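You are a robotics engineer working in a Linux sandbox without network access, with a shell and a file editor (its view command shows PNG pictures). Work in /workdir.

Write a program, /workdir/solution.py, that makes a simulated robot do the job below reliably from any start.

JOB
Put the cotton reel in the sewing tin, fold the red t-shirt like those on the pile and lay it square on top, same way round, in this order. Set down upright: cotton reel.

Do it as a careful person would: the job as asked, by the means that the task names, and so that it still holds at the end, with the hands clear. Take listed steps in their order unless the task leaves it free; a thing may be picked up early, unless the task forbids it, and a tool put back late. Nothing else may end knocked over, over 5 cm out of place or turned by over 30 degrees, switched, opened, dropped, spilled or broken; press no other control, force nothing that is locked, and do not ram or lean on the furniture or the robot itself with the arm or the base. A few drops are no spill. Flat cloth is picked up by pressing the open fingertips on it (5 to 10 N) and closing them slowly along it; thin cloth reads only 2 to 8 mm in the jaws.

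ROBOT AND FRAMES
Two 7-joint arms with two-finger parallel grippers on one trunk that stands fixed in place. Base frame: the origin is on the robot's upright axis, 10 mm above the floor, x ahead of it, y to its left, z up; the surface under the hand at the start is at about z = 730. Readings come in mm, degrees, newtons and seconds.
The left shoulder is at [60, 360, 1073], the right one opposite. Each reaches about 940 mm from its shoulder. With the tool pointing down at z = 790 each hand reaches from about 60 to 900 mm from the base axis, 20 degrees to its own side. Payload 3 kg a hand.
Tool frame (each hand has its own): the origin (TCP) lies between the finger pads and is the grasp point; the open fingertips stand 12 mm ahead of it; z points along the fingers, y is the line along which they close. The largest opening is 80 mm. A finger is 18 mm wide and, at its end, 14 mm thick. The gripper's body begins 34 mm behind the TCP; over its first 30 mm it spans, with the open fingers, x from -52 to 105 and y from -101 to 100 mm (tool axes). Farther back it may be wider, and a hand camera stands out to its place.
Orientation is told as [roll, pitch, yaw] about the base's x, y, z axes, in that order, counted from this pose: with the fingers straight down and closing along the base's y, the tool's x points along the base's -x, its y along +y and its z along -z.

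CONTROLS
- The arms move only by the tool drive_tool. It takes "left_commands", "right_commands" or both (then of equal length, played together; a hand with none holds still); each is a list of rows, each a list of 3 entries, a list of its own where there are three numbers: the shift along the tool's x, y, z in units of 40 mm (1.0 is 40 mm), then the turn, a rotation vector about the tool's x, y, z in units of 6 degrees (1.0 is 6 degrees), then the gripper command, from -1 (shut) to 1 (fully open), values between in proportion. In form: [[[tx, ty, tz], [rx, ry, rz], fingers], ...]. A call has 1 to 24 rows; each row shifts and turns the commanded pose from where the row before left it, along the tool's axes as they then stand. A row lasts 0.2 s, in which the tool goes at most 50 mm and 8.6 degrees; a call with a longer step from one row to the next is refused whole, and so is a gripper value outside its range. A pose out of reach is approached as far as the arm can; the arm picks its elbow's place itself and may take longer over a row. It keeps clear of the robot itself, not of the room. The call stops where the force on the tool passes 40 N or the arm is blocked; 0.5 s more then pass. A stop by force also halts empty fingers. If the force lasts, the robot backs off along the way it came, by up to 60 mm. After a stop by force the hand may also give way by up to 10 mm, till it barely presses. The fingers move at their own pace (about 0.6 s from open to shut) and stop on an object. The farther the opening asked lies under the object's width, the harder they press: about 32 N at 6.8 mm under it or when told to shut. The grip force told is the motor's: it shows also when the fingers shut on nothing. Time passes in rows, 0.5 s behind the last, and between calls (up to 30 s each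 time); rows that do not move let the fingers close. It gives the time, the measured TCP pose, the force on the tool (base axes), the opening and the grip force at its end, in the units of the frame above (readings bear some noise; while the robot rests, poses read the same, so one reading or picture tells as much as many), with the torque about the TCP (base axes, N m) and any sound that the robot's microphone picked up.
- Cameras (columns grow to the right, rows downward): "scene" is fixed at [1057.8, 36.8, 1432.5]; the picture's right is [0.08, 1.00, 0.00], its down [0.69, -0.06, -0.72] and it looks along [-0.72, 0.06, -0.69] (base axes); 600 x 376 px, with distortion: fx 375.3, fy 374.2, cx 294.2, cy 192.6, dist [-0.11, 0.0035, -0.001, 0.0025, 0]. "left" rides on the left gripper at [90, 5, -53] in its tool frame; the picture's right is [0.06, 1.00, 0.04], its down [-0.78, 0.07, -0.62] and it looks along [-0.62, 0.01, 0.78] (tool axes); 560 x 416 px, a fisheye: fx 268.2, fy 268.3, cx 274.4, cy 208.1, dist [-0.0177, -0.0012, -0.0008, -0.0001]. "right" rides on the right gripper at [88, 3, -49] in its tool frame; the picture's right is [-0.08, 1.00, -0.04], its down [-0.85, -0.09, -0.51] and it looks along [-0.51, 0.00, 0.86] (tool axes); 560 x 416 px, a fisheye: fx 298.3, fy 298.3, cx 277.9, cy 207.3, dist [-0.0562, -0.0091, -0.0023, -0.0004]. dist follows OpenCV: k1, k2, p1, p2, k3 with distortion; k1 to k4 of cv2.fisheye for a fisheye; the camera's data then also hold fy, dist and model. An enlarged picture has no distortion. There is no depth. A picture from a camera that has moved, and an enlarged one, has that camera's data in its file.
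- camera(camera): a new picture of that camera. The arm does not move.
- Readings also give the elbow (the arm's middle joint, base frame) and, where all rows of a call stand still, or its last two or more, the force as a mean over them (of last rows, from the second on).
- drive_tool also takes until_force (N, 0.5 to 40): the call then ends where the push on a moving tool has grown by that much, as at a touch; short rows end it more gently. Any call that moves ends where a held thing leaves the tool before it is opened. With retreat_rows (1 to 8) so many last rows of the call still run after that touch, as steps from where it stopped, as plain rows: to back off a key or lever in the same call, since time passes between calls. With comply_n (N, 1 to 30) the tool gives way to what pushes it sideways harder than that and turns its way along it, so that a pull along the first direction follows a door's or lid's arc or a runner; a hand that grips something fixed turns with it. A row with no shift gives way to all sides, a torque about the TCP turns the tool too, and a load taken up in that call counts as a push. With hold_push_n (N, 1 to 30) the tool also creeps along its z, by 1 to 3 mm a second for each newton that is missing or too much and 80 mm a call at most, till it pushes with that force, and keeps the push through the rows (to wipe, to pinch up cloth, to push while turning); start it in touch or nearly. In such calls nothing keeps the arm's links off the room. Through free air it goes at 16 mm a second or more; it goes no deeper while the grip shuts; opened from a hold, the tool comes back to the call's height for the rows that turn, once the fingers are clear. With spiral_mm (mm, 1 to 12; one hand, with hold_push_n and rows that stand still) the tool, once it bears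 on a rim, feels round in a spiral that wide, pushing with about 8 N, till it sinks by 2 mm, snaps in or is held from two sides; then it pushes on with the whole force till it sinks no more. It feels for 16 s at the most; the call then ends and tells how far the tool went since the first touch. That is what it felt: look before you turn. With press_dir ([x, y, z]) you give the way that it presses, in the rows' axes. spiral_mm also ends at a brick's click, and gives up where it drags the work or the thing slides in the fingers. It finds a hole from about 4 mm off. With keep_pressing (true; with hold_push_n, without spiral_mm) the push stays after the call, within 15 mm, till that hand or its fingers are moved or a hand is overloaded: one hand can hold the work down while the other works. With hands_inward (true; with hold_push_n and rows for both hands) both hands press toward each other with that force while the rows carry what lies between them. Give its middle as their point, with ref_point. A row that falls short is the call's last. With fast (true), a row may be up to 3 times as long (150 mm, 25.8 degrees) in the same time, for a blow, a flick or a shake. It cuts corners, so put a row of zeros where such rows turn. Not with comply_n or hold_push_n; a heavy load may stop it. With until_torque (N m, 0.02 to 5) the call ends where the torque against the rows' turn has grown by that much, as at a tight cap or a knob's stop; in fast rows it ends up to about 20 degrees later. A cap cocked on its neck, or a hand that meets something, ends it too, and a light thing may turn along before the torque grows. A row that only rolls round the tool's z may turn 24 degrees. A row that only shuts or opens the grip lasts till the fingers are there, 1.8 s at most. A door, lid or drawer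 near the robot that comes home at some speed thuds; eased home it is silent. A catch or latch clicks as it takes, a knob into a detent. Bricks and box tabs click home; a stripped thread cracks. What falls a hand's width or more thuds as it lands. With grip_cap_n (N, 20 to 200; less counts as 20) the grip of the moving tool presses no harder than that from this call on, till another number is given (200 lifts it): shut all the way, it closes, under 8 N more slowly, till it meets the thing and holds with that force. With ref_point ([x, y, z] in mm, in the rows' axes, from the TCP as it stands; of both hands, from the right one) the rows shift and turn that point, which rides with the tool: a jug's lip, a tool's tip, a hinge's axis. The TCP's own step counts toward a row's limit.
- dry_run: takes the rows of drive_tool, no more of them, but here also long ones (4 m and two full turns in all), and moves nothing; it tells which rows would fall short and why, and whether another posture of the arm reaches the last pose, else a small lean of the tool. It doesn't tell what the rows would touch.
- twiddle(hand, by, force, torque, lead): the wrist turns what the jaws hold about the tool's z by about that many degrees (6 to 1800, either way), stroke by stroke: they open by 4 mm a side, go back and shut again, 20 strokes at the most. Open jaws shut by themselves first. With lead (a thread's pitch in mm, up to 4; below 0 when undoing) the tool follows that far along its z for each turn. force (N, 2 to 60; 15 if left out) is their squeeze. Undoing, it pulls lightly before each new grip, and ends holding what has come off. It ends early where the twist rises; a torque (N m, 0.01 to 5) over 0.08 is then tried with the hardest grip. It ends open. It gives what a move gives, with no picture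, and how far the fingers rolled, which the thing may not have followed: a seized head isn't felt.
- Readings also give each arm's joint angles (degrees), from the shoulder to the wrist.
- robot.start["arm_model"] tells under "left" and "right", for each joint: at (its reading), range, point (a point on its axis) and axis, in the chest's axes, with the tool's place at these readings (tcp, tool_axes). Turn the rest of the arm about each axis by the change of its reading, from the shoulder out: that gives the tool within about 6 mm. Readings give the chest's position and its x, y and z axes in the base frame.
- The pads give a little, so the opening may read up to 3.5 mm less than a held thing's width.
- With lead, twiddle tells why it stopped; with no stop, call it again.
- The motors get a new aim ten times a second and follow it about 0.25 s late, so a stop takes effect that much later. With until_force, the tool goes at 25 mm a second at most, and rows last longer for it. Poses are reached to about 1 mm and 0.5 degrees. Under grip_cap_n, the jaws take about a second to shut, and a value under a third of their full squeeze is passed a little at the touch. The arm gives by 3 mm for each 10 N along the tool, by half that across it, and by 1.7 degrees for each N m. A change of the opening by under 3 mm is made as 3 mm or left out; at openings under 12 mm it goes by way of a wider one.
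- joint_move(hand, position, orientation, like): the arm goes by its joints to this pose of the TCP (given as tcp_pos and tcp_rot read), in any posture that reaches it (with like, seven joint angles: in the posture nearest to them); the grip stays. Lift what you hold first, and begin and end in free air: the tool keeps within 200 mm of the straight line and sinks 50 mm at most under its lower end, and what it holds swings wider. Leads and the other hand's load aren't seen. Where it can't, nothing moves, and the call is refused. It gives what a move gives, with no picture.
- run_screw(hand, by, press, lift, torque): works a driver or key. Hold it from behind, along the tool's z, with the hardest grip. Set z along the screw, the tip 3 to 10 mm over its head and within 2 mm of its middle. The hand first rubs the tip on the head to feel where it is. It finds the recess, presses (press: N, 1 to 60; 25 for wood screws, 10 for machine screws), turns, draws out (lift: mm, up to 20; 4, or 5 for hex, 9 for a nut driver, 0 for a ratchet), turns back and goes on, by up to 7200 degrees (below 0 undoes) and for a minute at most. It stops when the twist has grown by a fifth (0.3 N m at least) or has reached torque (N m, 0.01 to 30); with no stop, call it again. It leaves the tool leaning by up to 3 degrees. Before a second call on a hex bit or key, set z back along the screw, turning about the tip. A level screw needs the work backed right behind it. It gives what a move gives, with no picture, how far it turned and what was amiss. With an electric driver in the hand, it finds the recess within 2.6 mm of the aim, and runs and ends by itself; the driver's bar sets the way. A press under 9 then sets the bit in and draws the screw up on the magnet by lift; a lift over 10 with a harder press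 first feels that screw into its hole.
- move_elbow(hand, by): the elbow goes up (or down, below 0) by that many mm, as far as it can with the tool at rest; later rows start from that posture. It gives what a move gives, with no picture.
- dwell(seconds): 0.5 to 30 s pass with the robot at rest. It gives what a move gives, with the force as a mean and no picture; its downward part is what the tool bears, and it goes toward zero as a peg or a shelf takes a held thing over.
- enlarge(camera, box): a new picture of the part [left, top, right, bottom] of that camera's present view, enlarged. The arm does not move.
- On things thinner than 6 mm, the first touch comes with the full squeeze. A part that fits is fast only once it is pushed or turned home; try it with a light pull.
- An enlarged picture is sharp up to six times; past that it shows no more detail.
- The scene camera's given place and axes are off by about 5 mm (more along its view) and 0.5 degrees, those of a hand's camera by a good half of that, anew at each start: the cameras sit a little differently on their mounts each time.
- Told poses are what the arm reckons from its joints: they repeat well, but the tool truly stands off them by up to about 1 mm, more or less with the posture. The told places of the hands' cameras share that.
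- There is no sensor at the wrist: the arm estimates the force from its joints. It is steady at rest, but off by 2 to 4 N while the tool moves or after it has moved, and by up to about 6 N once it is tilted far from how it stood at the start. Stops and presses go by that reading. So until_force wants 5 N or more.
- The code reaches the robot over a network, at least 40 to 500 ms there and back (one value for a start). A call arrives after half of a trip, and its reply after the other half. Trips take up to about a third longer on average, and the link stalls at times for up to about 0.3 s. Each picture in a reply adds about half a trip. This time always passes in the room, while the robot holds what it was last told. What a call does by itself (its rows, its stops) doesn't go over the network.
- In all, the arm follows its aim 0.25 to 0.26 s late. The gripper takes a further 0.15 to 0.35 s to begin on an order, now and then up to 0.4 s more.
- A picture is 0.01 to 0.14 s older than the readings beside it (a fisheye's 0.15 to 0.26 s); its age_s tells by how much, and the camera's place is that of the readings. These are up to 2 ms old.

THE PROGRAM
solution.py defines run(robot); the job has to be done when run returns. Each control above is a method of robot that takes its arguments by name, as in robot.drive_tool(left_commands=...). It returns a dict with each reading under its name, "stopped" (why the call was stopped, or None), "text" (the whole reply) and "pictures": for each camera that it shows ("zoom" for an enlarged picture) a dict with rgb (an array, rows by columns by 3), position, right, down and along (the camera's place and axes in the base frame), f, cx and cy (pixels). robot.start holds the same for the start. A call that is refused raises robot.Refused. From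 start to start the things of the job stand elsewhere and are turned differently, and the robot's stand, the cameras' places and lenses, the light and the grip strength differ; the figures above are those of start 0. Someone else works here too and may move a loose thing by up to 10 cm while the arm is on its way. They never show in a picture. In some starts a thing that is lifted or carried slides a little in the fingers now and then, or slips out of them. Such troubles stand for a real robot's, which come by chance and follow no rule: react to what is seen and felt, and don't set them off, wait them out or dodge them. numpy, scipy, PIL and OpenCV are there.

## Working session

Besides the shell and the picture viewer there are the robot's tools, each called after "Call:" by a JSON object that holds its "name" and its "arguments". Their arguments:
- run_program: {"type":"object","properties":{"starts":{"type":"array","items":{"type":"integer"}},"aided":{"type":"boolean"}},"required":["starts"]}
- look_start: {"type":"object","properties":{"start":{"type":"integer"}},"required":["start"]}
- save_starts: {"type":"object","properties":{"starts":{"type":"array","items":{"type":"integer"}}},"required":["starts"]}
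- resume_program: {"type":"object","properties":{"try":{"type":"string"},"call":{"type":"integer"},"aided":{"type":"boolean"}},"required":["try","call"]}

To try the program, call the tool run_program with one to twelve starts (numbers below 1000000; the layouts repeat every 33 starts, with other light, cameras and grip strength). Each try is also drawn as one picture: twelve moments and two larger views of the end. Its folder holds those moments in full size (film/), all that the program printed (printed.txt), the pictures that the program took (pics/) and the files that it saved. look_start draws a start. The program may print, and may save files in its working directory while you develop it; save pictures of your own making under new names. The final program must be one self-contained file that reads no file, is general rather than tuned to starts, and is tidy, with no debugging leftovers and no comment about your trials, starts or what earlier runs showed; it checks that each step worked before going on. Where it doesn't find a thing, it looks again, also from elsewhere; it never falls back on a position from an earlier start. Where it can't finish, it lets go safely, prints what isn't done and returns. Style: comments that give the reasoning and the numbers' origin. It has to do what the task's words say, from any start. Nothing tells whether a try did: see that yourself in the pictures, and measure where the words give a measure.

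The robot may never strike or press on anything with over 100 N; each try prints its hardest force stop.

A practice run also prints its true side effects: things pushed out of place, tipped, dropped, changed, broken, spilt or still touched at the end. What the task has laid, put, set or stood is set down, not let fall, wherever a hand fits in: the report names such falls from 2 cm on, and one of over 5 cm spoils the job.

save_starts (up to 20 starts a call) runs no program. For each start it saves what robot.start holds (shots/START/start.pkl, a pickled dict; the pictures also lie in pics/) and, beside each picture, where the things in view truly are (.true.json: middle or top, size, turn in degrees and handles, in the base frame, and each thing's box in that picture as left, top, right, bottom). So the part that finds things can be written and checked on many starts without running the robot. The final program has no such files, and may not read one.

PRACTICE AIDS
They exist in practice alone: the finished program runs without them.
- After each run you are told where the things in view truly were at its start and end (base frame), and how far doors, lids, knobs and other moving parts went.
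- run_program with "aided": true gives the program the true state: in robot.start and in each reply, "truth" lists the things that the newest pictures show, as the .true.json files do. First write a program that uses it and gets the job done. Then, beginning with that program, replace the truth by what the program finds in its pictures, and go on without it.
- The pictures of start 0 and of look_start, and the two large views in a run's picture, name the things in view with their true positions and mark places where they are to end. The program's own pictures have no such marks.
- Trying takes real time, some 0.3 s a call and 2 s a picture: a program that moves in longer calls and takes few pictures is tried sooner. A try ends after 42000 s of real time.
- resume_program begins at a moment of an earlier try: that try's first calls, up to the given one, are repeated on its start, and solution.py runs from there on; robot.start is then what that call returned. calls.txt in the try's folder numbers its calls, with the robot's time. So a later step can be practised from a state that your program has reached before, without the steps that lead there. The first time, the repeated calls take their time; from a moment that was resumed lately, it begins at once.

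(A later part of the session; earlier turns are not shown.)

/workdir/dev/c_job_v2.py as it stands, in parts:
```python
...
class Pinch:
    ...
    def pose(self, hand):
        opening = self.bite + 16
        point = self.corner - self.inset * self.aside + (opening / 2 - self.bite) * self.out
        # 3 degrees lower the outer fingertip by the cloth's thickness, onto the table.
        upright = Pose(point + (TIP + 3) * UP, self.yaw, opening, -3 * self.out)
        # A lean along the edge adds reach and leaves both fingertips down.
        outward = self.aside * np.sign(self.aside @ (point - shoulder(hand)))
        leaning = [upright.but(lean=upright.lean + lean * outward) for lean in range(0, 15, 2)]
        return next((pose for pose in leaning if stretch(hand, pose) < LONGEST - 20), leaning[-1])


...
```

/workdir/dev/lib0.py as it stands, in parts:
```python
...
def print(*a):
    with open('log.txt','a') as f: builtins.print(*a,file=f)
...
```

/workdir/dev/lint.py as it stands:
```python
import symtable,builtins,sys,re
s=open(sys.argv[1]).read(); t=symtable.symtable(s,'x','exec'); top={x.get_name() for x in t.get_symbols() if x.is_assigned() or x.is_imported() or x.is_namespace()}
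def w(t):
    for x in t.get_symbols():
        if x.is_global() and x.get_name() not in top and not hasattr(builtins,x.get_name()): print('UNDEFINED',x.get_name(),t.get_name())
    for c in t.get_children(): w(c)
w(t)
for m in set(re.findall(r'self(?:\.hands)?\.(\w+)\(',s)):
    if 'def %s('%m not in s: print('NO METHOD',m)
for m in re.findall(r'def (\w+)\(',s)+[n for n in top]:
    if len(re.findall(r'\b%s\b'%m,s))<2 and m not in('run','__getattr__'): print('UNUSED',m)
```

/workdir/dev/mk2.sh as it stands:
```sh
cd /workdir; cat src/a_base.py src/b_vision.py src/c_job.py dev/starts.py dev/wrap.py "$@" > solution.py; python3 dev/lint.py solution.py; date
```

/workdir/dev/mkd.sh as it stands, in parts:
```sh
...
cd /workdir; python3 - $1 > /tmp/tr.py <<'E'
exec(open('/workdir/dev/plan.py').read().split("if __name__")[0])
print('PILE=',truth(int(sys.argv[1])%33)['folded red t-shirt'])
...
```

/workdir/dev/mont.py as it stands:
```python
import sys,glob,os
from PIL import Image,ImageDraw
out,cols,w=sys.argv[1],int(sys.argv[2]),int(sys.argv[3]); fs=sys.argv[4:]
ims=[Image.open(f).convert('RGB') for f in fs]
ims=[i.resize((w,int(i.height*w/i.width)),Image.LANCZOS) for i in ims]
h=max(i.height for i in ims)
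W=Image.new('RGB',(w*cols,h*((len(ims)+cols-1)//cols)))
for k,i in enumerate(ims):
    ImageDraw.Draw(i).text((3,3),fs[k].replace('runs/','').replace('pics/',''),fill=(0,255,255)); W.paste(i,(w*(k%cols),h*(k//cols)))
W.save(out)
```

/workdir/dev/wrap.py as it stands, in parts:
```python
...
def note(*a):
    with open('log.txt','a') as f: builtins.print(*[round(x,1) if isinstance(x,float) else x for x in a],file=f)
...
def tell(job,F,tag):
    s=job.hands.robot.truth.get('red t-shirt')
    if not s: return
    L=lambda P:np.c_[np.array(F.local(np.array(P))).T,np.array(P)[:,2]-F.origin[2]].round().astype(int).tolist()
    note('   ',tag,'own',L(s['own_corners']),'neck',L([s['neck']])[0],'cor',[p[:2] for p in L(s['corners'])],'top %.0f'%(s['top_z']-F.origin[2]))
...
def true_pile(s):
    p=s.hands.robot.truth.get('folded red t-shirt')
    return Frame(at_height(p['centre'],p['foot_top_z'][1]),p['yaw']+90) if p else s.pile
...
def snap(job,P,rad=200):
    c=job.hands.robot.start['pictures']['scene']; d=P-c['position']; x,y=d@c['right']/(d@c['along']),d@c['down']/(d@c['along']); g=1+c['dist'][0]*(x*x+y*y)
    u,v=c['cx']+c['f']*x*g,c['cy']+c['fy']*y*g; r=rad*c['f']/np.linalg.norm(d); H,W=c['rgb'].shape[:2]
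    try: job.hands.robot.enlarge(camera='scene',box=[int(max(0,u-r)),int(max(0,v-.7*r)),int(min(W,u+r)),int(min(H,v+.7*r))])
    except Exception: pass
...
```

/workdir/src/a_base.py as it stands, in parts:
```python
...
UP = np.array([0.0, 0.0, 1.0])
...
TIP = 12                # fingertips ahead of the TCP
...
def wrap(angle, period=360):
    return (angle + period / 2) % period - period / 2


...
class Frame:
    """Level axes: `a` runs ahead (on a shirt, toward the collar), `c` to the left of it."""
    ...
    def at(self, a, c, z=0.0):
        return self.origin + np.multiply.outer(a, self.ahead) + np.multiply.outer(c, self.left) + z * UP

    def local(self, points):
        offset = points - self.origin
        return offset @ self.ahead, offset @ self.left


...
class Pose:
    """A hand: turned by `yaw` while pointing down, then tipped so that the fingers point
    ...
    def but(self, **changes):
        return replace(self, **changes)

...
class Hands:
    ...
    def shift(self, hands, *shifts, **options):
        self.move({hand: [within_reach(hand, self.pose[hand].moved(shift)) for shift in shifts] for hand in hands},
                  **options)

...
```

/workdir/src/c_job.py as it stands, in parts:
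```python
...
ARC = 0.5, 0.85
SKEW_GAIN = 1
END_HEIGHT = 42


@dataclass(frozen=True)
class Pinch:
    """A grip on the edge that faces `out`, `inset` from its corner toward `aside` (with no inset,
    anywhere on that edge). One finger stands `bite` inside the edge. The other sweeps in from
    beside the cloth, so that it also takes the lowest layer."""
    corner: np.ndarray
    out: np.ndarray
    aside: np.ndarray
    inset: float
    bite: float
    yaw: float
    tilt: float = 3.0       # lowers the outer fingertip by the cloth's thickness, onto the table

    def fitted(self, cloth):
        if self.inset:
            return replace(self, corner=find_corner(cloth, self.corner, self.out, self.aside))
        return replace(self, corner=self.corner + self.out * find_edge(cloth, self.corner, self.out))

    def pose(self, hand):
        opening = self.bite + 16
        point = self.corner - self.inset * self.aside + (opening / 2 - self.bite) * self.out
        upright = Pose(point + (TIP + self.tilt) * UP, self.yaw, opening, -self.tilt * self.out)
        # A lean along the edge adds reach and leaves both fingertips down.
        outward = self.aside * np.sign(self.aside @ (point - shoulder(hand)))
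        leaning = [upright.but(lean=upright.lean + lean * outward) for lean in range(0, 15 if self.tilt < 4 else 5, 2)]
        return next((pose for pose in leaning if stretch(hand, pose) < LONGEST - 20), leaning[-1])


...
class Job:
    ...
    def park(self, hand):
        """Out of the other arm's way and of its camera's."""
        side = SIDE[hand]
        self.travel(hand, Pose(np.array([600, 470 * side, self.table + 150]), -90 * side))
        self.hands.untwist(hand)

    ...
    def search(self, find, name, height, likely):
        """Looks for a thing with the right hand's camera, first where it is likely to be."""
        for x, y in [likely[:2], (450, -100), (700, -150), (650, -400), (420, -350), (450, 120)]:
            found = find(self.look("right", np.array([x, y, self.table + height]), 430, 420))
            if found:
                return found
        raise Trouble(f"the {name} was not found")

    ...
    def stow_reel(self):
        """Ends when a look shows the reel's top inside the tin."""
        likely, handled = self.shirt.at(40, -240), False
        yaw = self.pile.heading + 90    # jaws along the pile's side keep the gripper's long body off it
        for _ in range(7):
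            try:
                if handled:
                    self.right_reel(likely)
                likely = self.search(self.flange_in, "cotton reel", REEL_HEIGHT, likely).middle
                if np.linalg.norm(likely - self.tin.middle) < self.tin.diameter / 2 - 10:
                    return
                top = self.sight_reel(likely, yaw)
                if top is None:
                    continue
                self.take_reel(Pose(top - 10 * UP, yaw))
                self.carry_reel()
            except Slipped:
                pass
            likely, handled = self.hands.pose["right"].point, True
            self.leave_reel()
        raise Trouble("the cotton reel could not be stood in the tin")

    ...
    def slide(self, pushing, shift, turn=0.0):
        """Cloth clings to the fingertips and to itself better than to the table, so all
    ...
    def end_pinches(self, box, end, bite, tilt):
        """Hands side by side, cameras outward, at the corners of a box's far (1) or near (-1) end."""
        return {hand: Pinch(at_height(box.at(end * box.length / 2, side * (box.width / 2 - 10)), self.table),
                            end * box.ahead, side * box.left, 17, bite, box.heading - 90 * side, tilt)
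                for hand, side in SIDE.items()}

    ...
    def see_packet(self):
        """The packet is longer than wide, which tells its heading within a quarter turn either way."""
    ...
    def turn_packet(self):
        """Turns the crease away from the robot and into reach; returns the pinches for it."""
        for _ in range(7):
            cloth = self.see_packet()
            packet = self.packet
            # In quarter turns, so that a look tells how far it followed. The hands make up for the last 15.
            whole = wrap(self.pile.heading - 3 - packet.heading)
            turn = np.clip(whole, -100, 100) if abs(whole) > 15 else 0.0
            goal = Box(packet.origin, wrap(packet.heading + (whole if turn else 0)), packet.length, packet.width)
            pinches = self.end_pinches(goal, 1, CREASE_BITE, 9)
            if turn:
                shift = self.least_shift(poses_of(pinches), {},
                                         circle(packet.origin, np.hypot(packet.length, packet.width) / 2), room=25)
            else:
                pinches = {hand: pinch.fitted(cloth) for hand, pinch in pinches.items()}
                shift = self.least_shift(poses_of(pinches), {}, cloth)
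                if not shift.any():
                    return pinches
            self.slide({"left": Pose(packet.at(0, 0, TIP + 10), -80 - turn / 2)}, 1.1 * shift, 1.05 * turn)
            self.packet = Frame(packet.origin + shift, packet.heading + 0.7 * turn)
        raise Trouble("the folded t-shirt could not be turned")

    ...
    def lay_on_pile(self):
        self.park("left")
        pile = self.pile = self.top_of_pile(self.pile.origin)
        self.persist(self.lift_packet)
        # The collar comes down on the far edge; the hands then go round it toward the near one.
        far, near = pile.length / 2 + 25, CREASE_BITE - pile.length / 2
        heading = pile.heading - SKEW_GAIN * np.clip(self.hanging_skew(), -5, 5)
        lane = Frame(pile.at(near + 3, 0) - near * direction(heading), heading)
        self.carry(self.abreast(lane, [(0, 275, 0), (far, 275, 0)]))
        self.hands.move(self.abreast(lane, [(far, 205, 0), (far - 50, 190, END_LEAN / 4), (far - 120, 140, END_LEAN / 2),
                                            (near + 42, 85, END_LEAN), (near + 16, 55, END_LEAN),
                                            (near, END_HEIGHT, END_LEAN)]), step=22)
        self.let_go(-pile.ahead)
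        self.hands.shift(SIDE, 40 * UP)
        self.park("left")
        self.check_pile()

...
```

```bash
cd /workdir && cat dev/wrap.py dev/m_drape.py dev/tab.py dev/rows.py dev/logs.sh; cat dev/starts.py | head -c 600; ls runs | tail -30; ls shots | head -50 | tr '\n' ' '; nproc
```

```text
# ---- dev
import builtins,traceback,time,random
from PIL import Image
np.set_printoptions(suppress=True,precision=0,linewidth=200)
VARY={}
def note(*a):
    with open('log.txt','a') as f: builtins.print(*[round(x,1) if isinstance(x,float) else x for x in a],file=f)
def _ti(self,*a):
    Exception.__init__(self,*a); note('  TROUBLE',str(a[0])[:100],[f.name for f in traceback.extract_stack() if f.name not in('g','play','move','go','_ti','persist','run','<dictcomp>')][-3:])
Trouble.__init__=_ti
class Spy:
    def __init__(s,r): s.r=r; s.start=r.start; s.Refused=r.Refused; s.n=0; s.truth={}; s.take(r.start)
    def take(s,rep):
        for t in rep.get('truth') or []:
            k=t['name']+('_top' if 'top' in t else '')
            if k.startswith('folded') and k in s.truth and s.truth[k]['centre'][2]>t['centre'][2]+8: continue
            s.truth[k]=t
    def __getattr__(s,name):
        def f(**kw):
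            rep=getattr(s.r,name)(**kw); s.n+=1; s.take(rep)
            if rep.get('stopped') and ('until_force' not in kw or 'as much as' not in rep['stopped']): note('  #%d STOP'%s.n,rep['stopped'][8:100])
            for l in rep['text'].split('\n'):
                if 'out of reach' in l: note('  #%d SHORT'%s.n,l[:1],l[l.find('(row'):][:80],*[np.array(rep[h+'_joint angles']) for h in SIDE])
            return rep
        return f
def tell(job,F,tag):
    s=job.hands.robot.truth.get('red t-shirt')
    if not s: return
    L=lambda P:np.c_[np.array(F.local(np.array(P))).T,np.array(P)[:,2]-F.origin[2]].round().astype(int).tolist()
    note('   ',tag,'own',L(s['own_corners']),'neck',L([s['neck']])[0],'cor',[p[:2] for p in L(s['corners'])],'top %.0f'%(s['top_z']-F.origin[2]))
def hook(name,after,before=None):
    f=getattr(Job,name)
    def g(self,*a,**k):
        if before: before(self,a)
        n=self.hands.robot.n; r=f(self,*a,**k); after(self,'#%d-%d t%.0f %s'%(n,self.hands.robot.n,self.hands.reading['clock'],name),a,r); return r
    setattr(Job,name,g)
def box(b): return '%s h%.1f %.0fx%.0f'%(b.origin,b.heading,b.length,b.width)
def flat(s,name,F,L,W):
    a,c=np.meshgrid(np.arange(L/2,-L/2,-1.),np.arange(W/2,-W/2,-1.),indexing='ij'); p=s.last.picture
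    u,v,_=project(p,F.at(a,c)); im=cv2.remap(np.asarray(p['rgb']),u.astype('f'),v.astype('f'),cv2.INTER_CUBIC)
    Image.fromarray(np.clip(im*(200/np.percentile(im[...,0],90)),0,255).astype('uint8')).save('o_%s_%03d.png'%(name,s.hands.robot.n))
def true_pile(s):
    p=s.hands.robot.truth.get('folded red t-shirt')
    return Frame(at_height(p['centre'],p['foot_top_z'][1]),p['yaw']+90) if p else s.pile
def on_top(s,t,a,r):
    F=true_pile(s) or r; note(t,box(r),'rel',np.array(F.local(r.origin)),'%.0f %.1f'%(r.origin[2]-F.origin[2],r.heading-F.heading))
    flat(s,'pile',Frame(at_height(F.origin,r.origin[2]-10),F.heading),320,300)
hook('glance',lambda s,t,a,r:setattr(s,'last',r))
hook('take_stock',lambda s,t,a,r:note(t,s.table,s.hands.robot.truth.get('sewing tin',{}).get('foot_top_z'),s.scale*100,'tin',s.tin.middle,s.tin.diameter))
hook('top_of_pile',on_top)
hook('stow_reel',lambda s,t,a,r:note(t))
hook('see_lying_reel',lambda s,t,a,r:note(t,r and r.origin,r and r.heading,[s.hands.robot.truth['cotton reel'][k] for k in('centre','yaw','tilt')] if s.hands.robot.truth else ''))
hook('take_reel',lambda s,t,a,r:note(t,s.hands.width('right')))
hook('lower_reel',lambda s,t,a,r:note(t,s.hands.pose['right'].point[2]-a[0].point[2],np.array(s.hands.reading['right_ft_force']),np.array(s.hands.reading['right_joint angles'])))
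_ft=find_tin
def find_tin(v):
    r=_ft(v); note('find_tin',r and (r.middle,round(r.diameter),round(float(r.roundness),2))); return r
hook('hanging_skew',lambda s,t,a,r:(note(t,r),tell(s,s.between_hands(s.packet.heading),'HANG')))
hook('fold_arc',lambda s,t,a,r:setattr(s,'pre',s.shirt))
hook('fold_side',lambda s,t,a,r:tell(s,s.pre,'FOLD%d'%a[0]))
hook('slide',lambda s,t,a,r:note(t,*a[1:]))
hook('stroke_out',lambda s,t,a,r:note(t,a[0],a[2]))
hook('close_on',lambda s,t,a,r:note(t,*['%s w%.1f g%.0f z%.0f%s'%(h[0],s.hands.width(h),s.hands.squeeze(h),s.hands.pose[h].point[2]-s.table,'' if s.hands.holds(h) else ' MISS') for h in a[0]]))
hook('see_shirt',lambda s,t,a,r:(note(t,a[0],s.shirt.origin,s.shirt.heading),flat(s,'shirt%d'%len(a[0]),Frame(s.shirt.at(245,0,4),s.shirt.heading),540,600)))
hook('see_strip',lambda s,t,a,r:(note(t,box(r[0])),tell(s,r[0],'STRIP'),flat(s,'strip',r[0],540,260)))
hook('see_packet',lambda s,t,a,r:(note(t,box(s.packet)),tell(s,s.packet,'PACK'),flat(s,'packet',s.packet,300,260)))
def snap(job,P,rad=200):
    c=job.hands.robot.start['pictures']['scene']; d=P-c['position']; x,y=d@c['right']/(d@c['along']),d@c['down']/(d@c['along']); g=1+c['dist'][0]*(x*x+y*y)
    u,v=c['cx']+c['f']*x*g,c['cy']+c['fy']*y*g; r=rad*c['f']/np.linalg.norm(d); H,W=c['rgb'].shape[:2]
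    try: job.hands.robot.enlarge(camera='scene',box=[int(max(0,u-r)),int(max(0,v-.7*r)),int(min(W,u+r)),int(min(H,v+.7*r))])
    except Exception: pass
hook('check_pile',lambda *a:0,lambda s,a:(snap(s,s.pile.origin),tell(s,true_pile(s),'END')))
whole=run
def run(robot):
    t0=time.time(); rnd=random.Random(str(robot.start['left_tcp_pos'])+str(VARY))
    P={k:rnd.choice(v) for k,v in VARY.items()}; globals().update(P); note('P',*[('%s=%s'%kv).replace(' ','') for kv in P.items()])
    try: whole(Spy(robot))
    except Exception as e: note('FAIL',repr(e)[:200],[f.name+':%d'%f.lineno for f in traceback.extract_tb(e.__traceback__) if f.name!='g'][2:])
    note('real',time.time()-t0)
def setup(robot):
    j=Job(robot); robot.start['pictures']=robot.camera(camera='scene')['pictures']; robot.truth['folded red t-shirt']=PILE; F=true_pile(j); j.pile=Box(F.at(-1,-2,-6),F.heading-1.3,229,205); j.table=F.origin[2]-62
    j.hands.pose={h:p.but(opening=0) for h,p in j.hands.pose.items()}; j.hands.mark()
    def show(tag):
        robot.camera(camera='scene'); tell(j,F,str(tag)); note('      ',*['%s %s l%s'%(h[0],np.array([*F.local(p.point),p.point[2]-F.origin[2]]),np.array([p.lean@F.ahead,p.lean@F.left])) for h,p in j.hands.pose.items()]); snap(j,F.at(40,0,110),300)
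    return j,j.pile,show
import sys,re,glob,numpy as np
def parse(l):
    own,neck,cor=[np.array(eval(x),float) for x in re.search(r'own (.*) neck (.*) cor (.*) top',l).groups()]
    q={(a>0,c>0):np.array([a,c]) for a,c in cor}; return own,neck,q,float(l.split()[-1])
rows=[]
print('start pileH | pack LxW neckc creaseSkew top | END neck a c, crease a c skew w, shoulder c w, top | seen a c dh LxW')
for r in sys.argv[1:]:
  for f in sorted(glob.glob(f'/workdir/runs/{r}_start*/log.txt')):
    L=open(f).read().split('\n'); E=[l for l in L if ' END own' in l]
    if not E: continue
    try:
        o,n,q,t=parse([l for l in L if 'PACK' in l][-1]); O,N,Q,T=parse(E[-1]); tp=[l for l in L if 'top_of_pile' in l]
        cr=(Q[0,1]+Q[0,0])/2
        v=[n[1]-(q[1,1][1]+q[1,0][1])/2,q[1,1][0]-q[1,0][0],t,N[0],N[1],cr[0],cr[1],Q[0,1][0]-Q[0,0][0],Q[0,1][1]-Q[0,0][1],(Q[1,1][1]+Q[1,0][1])/2,Q[1,1][1]-Q[1,0][1],T]
    except KeyError: print(f,'odd'); continue
    rows.append(v)
    print('%4s %3.0f |'%(f.split('start')[1][:-8],float(re.search(r' h(\S+)',tp[0]).group(1))),[l for l in L if 'see_packet' in l and '#' in l][-1].split()[-1],'%3.0f %3.0f %2.0f | %3.0f %3.0f, %4.0f %2.0f %3.0f %3.0f, %3.0f %3.0f, %2.0f |'%tuple(v),re.sub(r'\s+',' ',tp[-1].split(' h')[1].split(' ',1)[1]).replace('.]',']').replace('. ',' ').replace('rel ',''),' '.join(x.split('=')[1] for x in L[0].split()[1:]))
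print('mean',np.mean(rows,0).round(1)); print('sd',np.std(rows,0).round(1))
# rows.py run height kinds starts...   kinds e.g. strip,packet,pile,zoom ; several starts per row if they fit
import sys,glob
from PIL import Image,ImageDraw
run,H,kinds=sys.argv[1],int(sys.argv[2]),sys.argv[3].split(',')
tiles=[]
for s in sys.argv[4:] or sorted(int(d.split('start')[1]) for d in glob.glob(f'/workdir/runs/{run}_start*')):
    d=f'/workdir/runs/{run}_start{s}'; ims=[]
    for k in kinds:
        k,_,i=k.partition(':')
        f=sorted(glob.glob(f'{d}/pics/*_{k}.png' if k in('zoom','right','left') else f'{d}/o_{k}_*'))
        try: im=Image.open(f[int(i or -1)]).convert('RGB')
        except IndexError: continue
        ims.append(im.resize((im.width*H//im.height,H),Image.LANCZOS))
    if not ims: continue
    t=Image.new('RGB',(sum(i.width for i in ims)+4,H),'white'); x=0
    for i in ims: t.paste(i,(x,0)); x+=i.width
    ImageDraw.Draw(t).text((3,3),str(s),fill='yellow'); tiles.append(t)
x=y=W=0; pos=[]
for t in tiles:
    if x and x+t.width>1560: x=0;y+=H+3
    pos.append((x,y)); x+=t.width; W=max(W,x)
o=Image.new('RGB',(W,y+H),'white')
for t,p in zip(tiles,pos): o.paste(t,p)
o.save('/tmp/a.png')
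for d in /workdir/runs/$1_start*; do echo "== ${d##*start}"; grep -v "^  File\|^    [a-z~^]\|^ *[~^]\+" $d/log.txt | grep -E "${2:-.}" | tr -s ' ' | sed 's/\.\([] ]\)/\1/g; s/, /,/g' | cut -c1-${3:-220}; done
STARTS= {(581.5, 327.6, 1059.7): 3, (474.3, 375.0, 989.8): 39, (518.3, 169.4, 1015.6): 23, (563.6, 307.1, 1003.1): 33, (554.9, 189.1, 1081.1): 8, (494.0, 265.1, 1035.8): 5, (549.4, 276.5, 1081.8): 17, (487.7, 288.7, 1006.6): 35, (505.1, 282.1, 1011.7): 26, (577.6, 358.0, 1019.6): 27, (532.0, 341.8, 1045.4): 21, (586.4, 362.2, 975.1): 9, (568.2, 338.8, 1048.3): 2, (505.2, 253.4, 1034.2): 11, (588.7, 224.8, 1008.8): 25, (526.6, 435.4, 1042.0): 13, (562.0, 323.0, 1037.4): 6, (538.8, 364.1, 980.3): 14, (419.7, 298.8, 969.0): 19, (476.7, 240.5, 1078.2): 29, (553.1, 315.9, 1025.8): 30, (513.6, 414.8032_start112
032_start115
032_start116
032_start117
032_start118
032_start119
032_start125
033_start110
033_start118
033_start119
033_start125
033_start87
034_start110
034_start119
034_start125
034_start87
035_start102
035_start132
035_start133
035_start134
035_start137
035_start140
035_start141
035_start144
035_start146
035_start147
035_start155
035_start157
036_start144
037_start144
0 1 10 11 12 13 14 15 16 17 18 19 2 20 21 22 23 24 25 26 27 28 29 3 30 31 32 33 34 35 36 37 38 39 4 5 6 7 8 9 2
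```

```bash
cd /workdir && python3 dev/tab.py 035; python3 dev/tab.py 032; ls runs/035_start102 runs/035_start102/pics; cat runs/035_start102/printed.txt | tail -30
```

```text
start pileH | pack LxW neckc creaseSkew top | END neck a c, crease a c skew w, shoulder c w, top | seen a c dh LxW
 132  -2 | 238x192   2   7 35 | 115  -2, -113 -0   2 171,  -6 159, 36 | 235x187 [-3 -5] 30 0.3 (1,0.85) 0
 133   8 | 241x209   6   9 36 | 117 -12, -108  2   7 199, -12 206, 39 | 243x216 [ 2 -12] 27 -3.7 (0.5,0.85) 0
 134  13 | 244x223  18  -3 35 | 120  12, -112 -3   6 194,  -8 229, 32 | 246x229 [ -2 -10] 22 0.0 (1,0.65) 0
 137  -1 | 236x207   8   6 31 | 114 -12, -108  0  12 196, -20 203, 36 | 239x222 [-2 -9] 19 -4.4 (0.5,0.85) 0
 140  -1 | 239x206  16  11 42 | 120   5, -112  3  11 188, -10 199, 31 | 244x210 [ 5 -2] 19 -3.4 (0.5,0.85) 0
 141  13 | 241x197   8   1 35 | 121  -3, -110 -1  -4 182,  -8 175, 34 | 242x197 [-0 -0] 28 -0.7 (1,0.85) 0
 144 -12 | 244x207  13  -1 34 | 114 -24, -113 -0  22 189, -20 229, 35 | 241x214 [ -4 -15] 21 -5.6 (0.5,0.85) 0
 146 -12 | 234x212   4  13 35 | 115 -27, -112  4  23 199, -22 199, 33 | 238x218 [-3 -8] 25 -4.6 (0.5,0.85) 0
 147 -13 | 235x195  -3  -5 33 | 122 -11, -110  5  13 186,  -7 180, 31 | 244x197 [ 3 -3] 27 -2.8 (1,0.65) 0
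 155  -3 | 235x209   6  -5 33 | 119   5, -109 -3   0 188,  -6 203, 37 | 242x211 [ 1 -6] 19 -0.4 (1,0.65) 0
 157  -3 | 237x201  12  12 33 | 120  -7, -114  2   9 189, -12 199, 34 | 241x207 [-0 -3] 25 -2.7 (0.5,0.85) 0
mean [   8.2    4.1   34.7  117.9   -6.9 -111.1    0.8    9.2  189.2  -11.9
  198.3   34.4]
sd [ 6.2  6.6  2.7  2.8 11.5  1.9  2.6  8.   7.7  5.8 20.   2.4]
start pileH | pack LxW neckc creaseSkew top | END neck a c, crease a c skew w, shoulder c w, top | seen a c dh LxW
 105  -1 | 242x219   1  -3 32 | 114  -1, -118  2   1 199,  -0 227, 31 | 241x227 [-4 -1] 22 -1.2 -22 42
 106 -10 | 234x221  -4  -2 35 | 113 -15, -112  5  17 206, -12 223, 31 | 238x226 [-7 -1] 20 -3.3 -10 42
 109 -12 | 234x214   9   1 36 | 119   2, -116  0   0 198,  -3 218, 32 | 245x225 [-6 -1] 19 -0.8 -10 42
 110  -8 | 238x217   4  -3 36 | 111  -2, -121  0  -4 202,   2 219, 32 | 240x226 [-10 -4] 28 -0.1 -10 42
 112   6 | 240x212   4   3 32 | 105   7, -124  7   8 194,   3 196, 39 | 247x209 [-14 4] 32 0.5 -22 42
 115   8 | 239x214  -3   7 32 | 115  -2, -113  2   4 191,   6 225, 36 | 239x223 [-4 -4] 20 1.9 -10 42
 116 -11 | 238x210  -4   2 32 | 111 -18, -118  2  10 191, -14 217, 33 | 240x218 [ -5 -14] 24 -2.2 -10 42
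 117  -0 | 233x210  10   1 30 | 118  -9, -116 -2  13 203, -14 231, 30 | 244x227 [-5 -5] 20 -4.2 -22 42
 118 -14 | 238x210  11  -3 32 | 114  -4, -122 -3   4 186,  -6 225, 34 | 244x222 [-9 -7] 26 -2.3 -22 42
 119   5 | 231x214   0  -8 46 | 111  -3, -120 -2   4 195,  -8 198, 38 | 242x213 [-11 -5] 21 -1.8 -22 42
 125 -18 | 245x216   7   2 29 | 110   3, -117  6   4 197,  -7 206, 34 | 239x220 [-7 -0] 19 -2.5 -22 42
mean [   3.3   -0.3   33.8  112.8   -3.8 -117.9    1.5    5.5  196.5   -4.7
  216.8   33.6]
sd [ 5.2  3.8  4.4  3.7  7.2  3.5  3.2  5.8  5.6  6.6 11.2  2.8]
runs/035_start102:
calls.txt
film
film.png
log.txt
o_pile_044.png
pics
printed.txt
solution.py

runs/035_start102/pics:
000_left.json
000_left.png
000_right.json
000_right.png
000_scene.json
000_scene.png
006_left.json
006_left.png
011_left.json
011_left.png
023_left.json
023_left.png
028_left.json
028_left.png
033_left.json
033_left.png
038_left.json
038_left.png
046_right.json
046_right.png
051_right.json
051_right.png
056_right.json
056_right.png
061_right.json
061_right.png
065_right.json
065_right.png
069_right.json
069_right.png
072_right.json
072_right.png
081_right.json
081_right.png
092_right.json
092_right.png
096_right.json
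096_right.png
105_left.json
105_left.png
112_left.json
112_left.png
118_left.json
118_left.png
Not done: fold the t-shirt; lay it square on the pile. Reason: the t-shirt has lost its shape.
```

```bash
cd /workdir && cat runs/035_start102/log.txt; cat dev/vis.py | head -60; python3 dev/mont.py /tmp/a.png 3 500 runs/035_start102/pics/{006,011,023,028,033,105}_left.png; cat runs/035_start102/pics/105_left.json | head -c 900
```

```text
P ARC=(1,0.85) SKEW_GAIN=0
#32-44 t80 top_of_pile [ 424. -162.  805.] h-16.3 227x204 rel [-1. -2.] -7 -1.3
find_tin (array([ 811., -155.,  798.]), 114, 0.96)
#0-48 t87 take_stock 749.9 [750.0, 798.0] 100.2 tin [ 811. -155.  798.] 114.3
#57-60 t105 take_reel 33.6
find_tin (array([ 814., -157.,  798.]), 114, 0.92)
#65-67 t117 lower_reel 3.8 [-0.  1.  1.] [ 23.  68. -15.  55.  16.  59. -65.]
#69-73 t124 see_lying_reel None None [[813.0, -158.0, 776.0], 18.0, 0]
#48-77 t128 stow_reel
  TROUBLE the t-shirt has lost its shape ['spread_side', 'bring_side_in_reach', 'see_shirt']
  TROUBLE the t-shirt has lost its shape ['spread_side', 'bring_side_in_reach', 'see_shirt']
  TROUBLE the t-shirt has lost its shape ['spread_side', 'bring_side_in_reach', 'see_shirt']
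real 125.5
import json,glob,pickle,time,sys
exec(open('/workdir/src/a_base.py').read()+open('/workdir/src/b_vision.py').read())
from PIL import Image
def load(f,pose=None):
    c=json.load(open(f.replace('.png','.json'))); c['rgb']=np.array(Image.open(f).convert('RGB')); c['pose']=pose; return c
def dataset():
    for i in range(200):
        try: s=pickle.load(open(f'/workdir/shots/{i}/start.pkl','rb'))
        except OSError: continue
        T={}
        for c in ('scene','left','right'):
            for t in json.load(open(f'/workdir/shots/{i}/pics/000_{c}.true.json'))['things']:
                if 'top' not in t: T[t['name']]=t
        for h in SIDE: yield f'{i}{h[0]}',dict(s['pictures'][h],pose=Pose(np.array(s[h+'_tcp_pos']),0)),T
    for d in sorted(glob.glob('/workdir/runs/017_start*')):
        T=pickle.load(open(d+'/truth.pkl','rb')); fs=sorted(glob.glob(d+'/pics/*right.png')); n=d.split('start')[1]
        r=T['cotton reel']; top=at_height(r['centre'],r['foot_top_z'][1])
        yield n+'SL',load(d+'/pics/002_left.png',Pose(np.array([600,250,1220.]),0,80,-22*direction(0))),T
        yield n+'SR',load(fs[1],Pose(np.array([560,-200,1170.]),0,80,-22*direction(0))),T
        yield n+'C',load(fs[3],Pose(top+50*UP,0)),T
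        t=at_height(T['sewing tin']['centre'],top[2]+5)
        yield n+'T',load(fs[6],Pose(t+100*UP,0,50)),dict(T,**{'cotton reel':dict(r,centre=t,foot_top_z=[r['foot_top_z'][0],t[2]])})
{"position": [674.3, 287.4, 1292.5], "right": [1.0, -0.0055, 0.0053], "down": [-0.0063, -0.9889, 0.1484], "along": [0.0045, -0.1484, -0.9889], "f": 289.1, "cx": 270.7, "cy": 205.0, "fy": 289.1, "dist": [-0.0359, -0.0151, -0.0014, -0.0006], "model": "fisheye", "age_s": 0.187}
```

View /tmp/a.png

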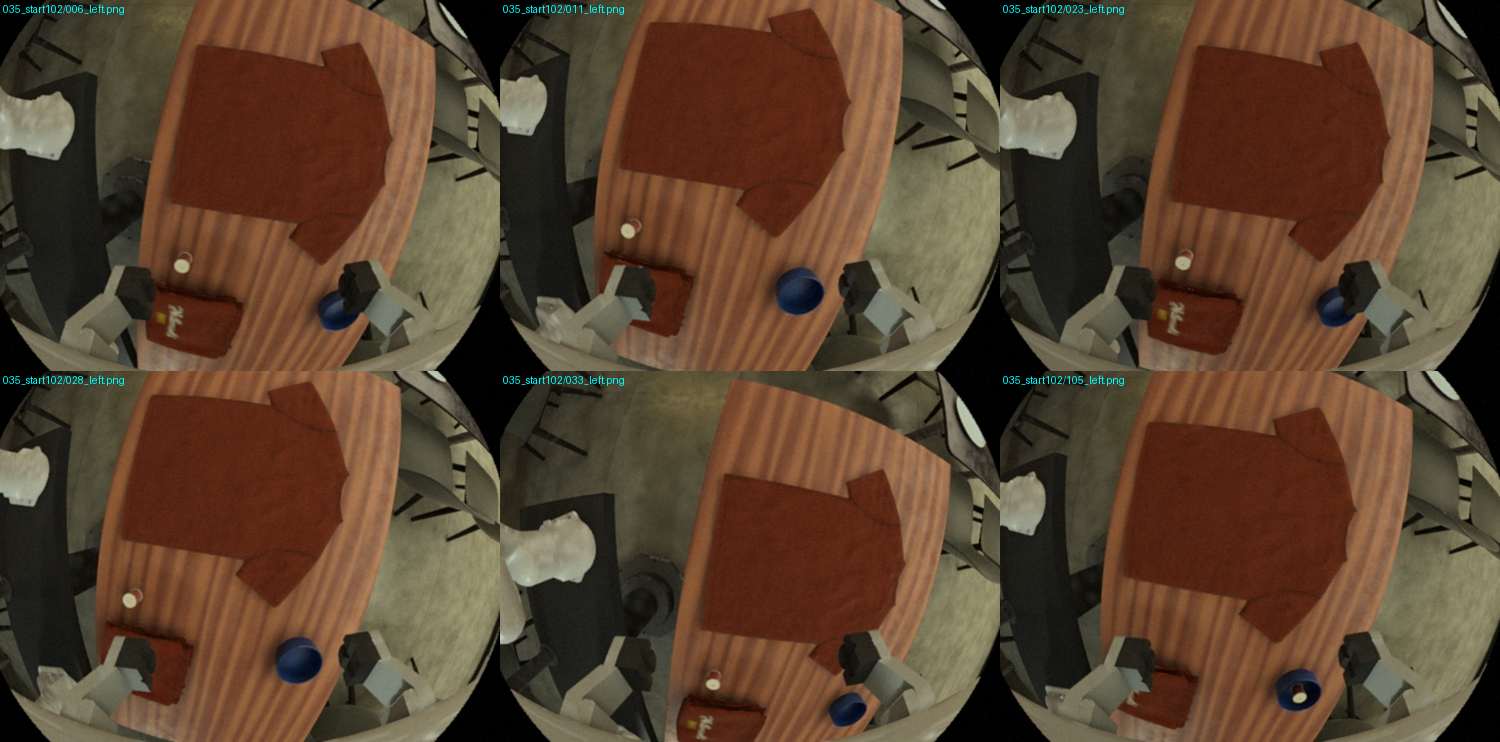

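```bash
cd /workdir && cat > dev/spins.py <<'E'
import sys,re,glob,numpy as np
for r in sys.argv[1:]:
  for f in sorted(glob.glob(f'/workdir/runs/{r}_start*/log.txt')):
    L=[l for l in open(f).read().split('\n') if l.startswith('#') and (' see_packet' in l or ' slide' in l)]
    out=[]
    for a,b,c in zip(L,L[1:],L[2:]):
        if 'see_packet' in a and 'slide' in b and 'see_packet' in c:
            h=lambda l:float(re.search(r' h(\S+)',l).group(1)); p=lambda l:np.array(re.search(r'\[(.*?)\]',l).group(1).split(),float)[:2]
            out.append('%.0f>%.0f(%.0f>%.0f)'%(float(b.split()[-1]),(h(c)-h(a)+180)%360-180,np.linalg.norm(p(b)),np.linalg.norm(p(c)-p(a))))
    print(f.split('/')[3][:3],f.split('start')[1][:-8],*out)
E
python3 dev/spins.py 032 035; grep -v "own" runs/035_start141/log.txt | tail -22 | cut -c1-200
```

```text
032 102
032 105 105>98(74>81) 77>74(0>5)
032 106 105>94(44>41) 80>76(0>6)
032 109 105>86(110>111) 89>75(0>13)
032 110 105>101(55>53) 78>75(0>2)
032 112 105>103(79>80) 67>66(0>1)
032 115 105>102(86>96) 77>75(0>7)
032 116 105>101(66>68) 75>73(0>0)
032 117 105>95(89>83) 80>74(0>6)
032 118 105>101(55>53) 65>61(0>3)
032 119 105>100(118>115) 70>67(0>5)
032 125 105>98(56>53) 74>71(0>3)
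035 102
035 132 105>100(104>106) 78>74(0>1)
035 133 105>101(89>90) 82>80(0>4)
035 134 105>84(59>71) 85>35(0>6) 49>20(0>1) 28>9(0>0) 18>0(0>1) 18>1(0>1) 17>0(0>1) 17>0(0>0) 17>2(0>1)
035 137 105>98(62>64) 75>72(0>0) 0>1(25>21)
035 140 105>101(70>65) 76>73(0>3)
035 141 105>101(89>87) 78>74(0>4)
035 144 105>100(49>40) 66>62(0>9)
035 146 105>97(0>2) 59>55(0>1)
035 147 105>99(31>31) 72>68(0>4)
035 155 105>100(74>68) 82>78(0>5)
035 157 105>104(84>83) 68>66(0>3)
#118-120 t240 close_on l w2.2 g44 z12
#123-129 t260 see_shirt [] [327.   5. 734.] 13.6
#129-134 t267 see_strip [563.  76. 738.] h11.2 486x192
#134-140 t282 slide [ 0. 65.  0.]
#140-146 t295 see_strip [563. 140. 738.] h11.0 486x194
#152-156 t315 close_on l w4.1 g44 z14 r w3.0 g41 z14
#163-170 t346 see_packet [581. 170. 734.] h-165.2 243x195
#172-183 t368 top_of_pile [ 529. -229.  789.] h12.8 230x207 rel [ 1. -1.] -5 -1.2
#183-190 t381 see_packet [581. 170. 734.] h-165.2 243x195
#190-195 t395 slide [-44. -77.   0.] 105.0
#195-201 t404 see_packet [536.  95. 734.] h-64.1 243x195
#201-206 t415 slide [0. 0. 0.] 77.6
#206-212 t424 see_packet [536.  99. 734.] h10.0 241x197
  #216 SHORT r (row 15: the arm would meet the other arm; short by 9.0 mm and 2.0 degrees) [ 39.  39. -25. 108.  28.  47. -83.] [ -3.  74.  59.  69. -56.  74. -45.]
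  #217 SHORT r (row 1: the arm would meet the other arm; short by 10.0 mm and 1.0 degrees) [ 39.  39. -25. 108.  28.  47. -83.] [ -3.  74.  59.  69. -56.  74. -45.]
  TROUBLE a pose was out of reach ['lift_packet', 'pinch', 'travel']
#219-226 t451 see_packet [536.  98. 734.] h9.9 241x197
  #230 SHORT r (row 15: the arm would meet the other arm; short by 9.0 mm and 2.0 degrees) [ 38.  39. -24. 108.  26.  47. -82.] [ -3.  74.  60.  69. -57.  74. -45.]
#233-235 t472 close_on l w7.0 g21 z18 r w6.7 g21 z17
#236-240 t479 hanging_skew 2.8
#247-259 t518 top_of_pile [ 528. -228.  822.] h13.3 242x197 rel [-0. -0.] 28 -0.7
real 3076.2
```

```bash
cd /workdir && python3 - <<'E'
import sys; sys.path.insert(0,'/workdir/dev'); from ed import *
f='/workdir/src/c_job.py'
sub(f,'''    tilt: float = 3.0       # lowers the outer fingertip by the cloth's thickness, onto the table
''','''    tilt: float = 3.0       # lowers the outer fingertip by the cloth's thickness, onto the table
    paired: bool = False    # the other hand takes the same edge
''',
'''        # A lean along the edge adds reach and leaves both fingertips down.
''','''        # A lean along the edge leaves both fingertips down. It keeps the wrists apart, or adds reach.
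        if self.paired:
            return upright.but(lean=upright.lean - 4 * self.aside)
''',
"range(0, 15 if self.tilt < 4 else 5, 2)","range(0, 15, 2)",
"box.heading - 90 * side, tilt)","box.heading - 90 * side, tilt, True)",
'''        for _ in range(7):
            cloth = self.see_packet()
            packet = self.packet
''','''        lag, cloth = 5, self.see_packet()
        for _ in range(7):
            packet = self.packet
''',
"wrap(self.pile.heading - 3 - packet.heading)","wrap(self.pile.heading - packet.heading)",
'''            self.slide({"left": Pose(packet.at(0, 0, TIP + 10), -80 - turn / 2)}, 1.1 * shift, 1.05 * turn)
            self.packet = Frame(packet.origin + shift, packet.heading + 0.7 * turn)
''','''            twist = np.clip(turn + lag * np.sign(turn), -105, 105)    # the cloth stays behind as it last did
            self.slide({"left": Pose(packet.at(0, 0, TIP + 10), -80 - twist / 2)}, 1.1 * shift, twist)
            self.packet = Frame(packet.origin + shift, packet.heading + 0.6 * twist)
            cloth = self.see_packet()
            lag = np.clip(abs(twist) - abs(wrap(self.packet.heading - packet.heading)), 0, 30)
''',
"far, near = pile.length / 2 + 25,","far, near = pile.length / 2 + FAR,",
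"heading = pile.heading - SKEW_GAIN","heading = pile.heading + LAY_TURN - SKEW_GAIN",
"SKEW_GAIN = 1\n","SKEW_GAIN = 1\nFAR = 25\nLAY_TURN = 2.5\n")
E
cat > dev/m_touch.py <<'E'
VARY=dict(FAR=[25,0],SKEW_GAIN=[0])
_cp=Job.check_pile
def cp(s):
    try: _cp(s)
    except Trouble: pass
    F=true_pile(s); r=s.hands.robot
    def show(tag):
        s.hands.shift(['right'],60*UP); r.camera(camera='scene'); G=true_pile(s); tell(s,G,tag); note('      pile moved',np.array(F.local(G.origin)),G.heading-F.heading)
    s.slide({'right':Pose(F.at(10,0,TIP+14),F.heading+30)},15*F.left); show('TOUCH shift15')
    s.slide({'right':Pose(F.at(10,0,TIP+14),F.heading+30)},0*F.left,10); show('TOUCH turn10')
    s.park('right'); snap(s,s.pile.origin)
Job.check_pile=cp
E
bash dev/mk2.sh dev/m_touch.py
```

```text
UNUSED STARTS
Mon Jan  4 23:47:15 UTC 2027
```

Call:
{"name": "save_starts", "arguments": {"starts": [1000,1001,1002,1003,1004,1005,1006,1007,1008,1009,1010,1011,1012,1013,1014,1015,1016,1017,1018,1019]}}

```text
shots/1000: start.pkl, pics/000_scene.true.json, pics/000_right.true.json, pics/000_left.true.json
shots/1001: start.pkl, pics/000_scene.true.json, pics/000_right.true.json, pics/000_left.true.json
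shots/1002: start.pkl, pics/000_scene.true.json, pics/000_right.true.json, pics/000_left.true.json
shots/1003: start.pkl, pics/000_scene.true.json, pics/000_right.true.json, pics/000_left.true.json
shots/1004: start.pkl, pics/000_scene.true.json, pics/000_right.true.json, pics/000_left.true.json
shots/1005: start.pkl, pics/000_scene.true.json, pics/000_right.true.json, pics/000_left.true.json
shots/1006: start.pkl, pics/000_scene.true.json, pics/000_right.true.json, pics/000_left.true.json
shots/1007: start.pkl, pics/000_scene.true.json, pics/000_right.true.json, pics/000_left.true.json
shots/1008: start.pkl, pics/000_scene.true.json, pics/000_right.true.json, pics/000_left.true.json
shots/1009: start.pkl, pics/000_scene.true.json, pics/000_right.true.json, pics/000_left.true.json
shots/1010: start.pkl, pics/000_scene.true.json, pics/000_right.true.json, pics/000_left.true.json
shots/1011: start.pkl, pics/000_scene.true.json, pics/000_right.true.json, pics/000_left.true.json
shots/1012: start.pkl, pics/000_scene.true.json, pics/000_right.true.json, pics/000_left.true.json
shots/1013: start.pkl, pics/000_scene.true.json, pics/000_right.true.json, pics/000_left.true.json
shots/1014: start.pkl, pics/000_scene.true.json, pics/000_right.true.json, pics/000_left.true.json
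shots/1015: start.pkl, pics/000_scene.true.json, pics/000_right.true.json, pics/000_left.true.json
shots/1016: start.pkl, pics/000_scene.true.json, pics/000_right.true.json, pics/000_left.true.json
shots/1017: start.pkl, pics/000_scene.true.json, pics/000_right.true.json, pics/000_left.true.json
shots/1018: start.pkl, pics/000_scene.true.json, pics/000_right.true.json, pics/000_left.true.json
shots/1019: start.pkl, pics/000_scene.true.json, pics/000_right.true.json, pics/000_left.true.json
```

Call:
{"name": "save_starts", "arguments": {"starts": [1020,1021,1022,1023,1024,1025,1026,1027,1028,1029,1030,1031,1032,1033,1034,1035,1036,1037,1038,1039]}}

```text
shots/1020: start.pkl, pics/000_scene.true.json, pics/000_right.true.json, pics/000_left.true.json
shots/1021: start.pkl, pics/000_scene.true.json, pics/000_right.true.json, pics/000_left.true.json
shots/1022: start.pkl, pics/000_scene.true.json, pics/000_right.true.json, pics/000_left.true.json
shots/1023: start.pkl, pics/000_scene.true.json, pics/000_right.true.json, pics/000_left.true.json
shots/1024: start.pkl, pics/000_scene.true.json, pics/000_right.true.json, pics/000_left.true.json
shots/1025: start.pkl, pics/000_scene.true.json, pics/000_right.true.json, pics/000_left.true.json
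shots/1026: start.pkl, pics/000_scene.true.json, pics/000_right.true.json, pics/000_left.true.json
shots/1027: start.pkl, pics/000_scene.true.json, pics/000_right.true.json, pics/000_left.true.json
shots/1028: start.pkl, pics/000_scene.true.json, pics/000_right.true.json, pics/000_left.true.json
shots/1029: start.pkl, pics/000_scene.true.json, pics/000_right.true.json, pics/000_left.true.json
shots/1030: start.pkl, pics/000_scene.true.json, pics/000_right.true.json, pics/000_left.true.json
shots/1031: start.pkl, pics/000_scene.true.json, pics/000_right.true.json, pics/000_left.true.json
shots/1032: start.pkl, pics/000_scene.true.json, pics/000_right.true.json, pics/000_left.true.json
shots/1033: start.pkl, pics/000_scene.true.json, pics/000_right.true.json, pics/000_left.true.json
shots/1034: start.pkl, pics/000_scene.true.json, pics/000_right.true.json, pics/000_left.true.json
shots/1035: start.pkl, pics/000_scene.true.json, pics/000_right.true.json, pics/000_left.true.json
shots/1036: start.pkl, pics/000_scene.true.json, pics/000_right.true.json, pics/000_left.true.json
shots/1037: start.pkl, pics/000_scene.true.json, pics/000_right.true.json, pics/000_left.true.json
shots/1038: start.pkl, pics/000_scene.true.json, pics/000_right.true.json, pics/000_left.true.json
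shots/1039: start.pkl, pics/000_scene.true.json, pics/000_right.true.json, pics/000_left.true.json
```

Call:
{"name": "save_starts", "arguments": {"starts": [1040,1041,1042,1043,1044,1045,1046,1047,1048,1049,1050,1051,1052,1053,1054,1055,1056,1057,1058,102]}}

```text
shots/1040: start.pkl, pics/000_scene.true.json, pics/000_right.true.json, pics/000_left.true.json
shots/1041: start.pkl, pics/000_scene.true.json, pics/000_right.true.json, pics/000_left.true.json
shots/1042: start.pkl, pics/000_scene.true.json, pics/000_right.true.json, pics/000_left.true.json
shots/1043: start.pkl, pics/000_scene.true.json, pics/000_right.true.json, pics/000_left.true.json
shots/1044: start.pkl, pics/000_scene.true.json, pics/000_right.true.json, pics/000_left.true.json
shots/1045: start.pkl, pics/000_scene.true.json, pics/000_right.true.json, pics/000_left.true.json
shots/1046: start.pkl, pics/000_scene.true.json, pics/000_right.true.json, pics/000_left.true.json
shots/1047: start.pkl, pics/000_scene.true.json, pics/000_right.true.json, pics/000_left.true.json
shots/1048: start.pkl, pics/000_scene.true.json, pics/000_right.true.json, pics/000_left.true.json
shots/1049: start.pkl, pics/000_scene.true.json, pics/000_right.true.json, pics/000_left.true.json
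shots/1050: start.pkl, pics/000_scene.true.json, pics/000_right.true.json, pics/000_left.true.json
shots/1051: start.pkl, pics/000_scene.true.json, pics/000_right.true.json, pics/000_left.true.json
shots/1052: start.pkl, pics/000_scene.true.json, pics/000_right.true.json, pics/000_left.true.json
shots/1053: start.pkl, pics/000_scene.true.json, pics/000_right.true.json, pics/000_left.true.json
shots/1054: start.pkl, pics/000_scene.true.json, pics/000_right.true.json, pics/000_left.true.json
shots/1055: start.pkl, pics/000_scene.true.json, pics/000_right.true.json, pics/000_left.true.json
shots/1056: start.pkl, pics/000_scene.true.json, pics/000_right.true.json, pics/000_left.true.json
shots/1057: start.pkl, pics/000_scene.true.json, pics/000_right.true.json, pics/000_left.true.json
shots/1058: start.pkl, pics/000_scene.true.json, pics/000_right.true.json, pics/000_left.true.json
shots/102: start.pkl, pics/000_scene.true.json, pics/000_right.true.json, pics/000_left.true.json
```

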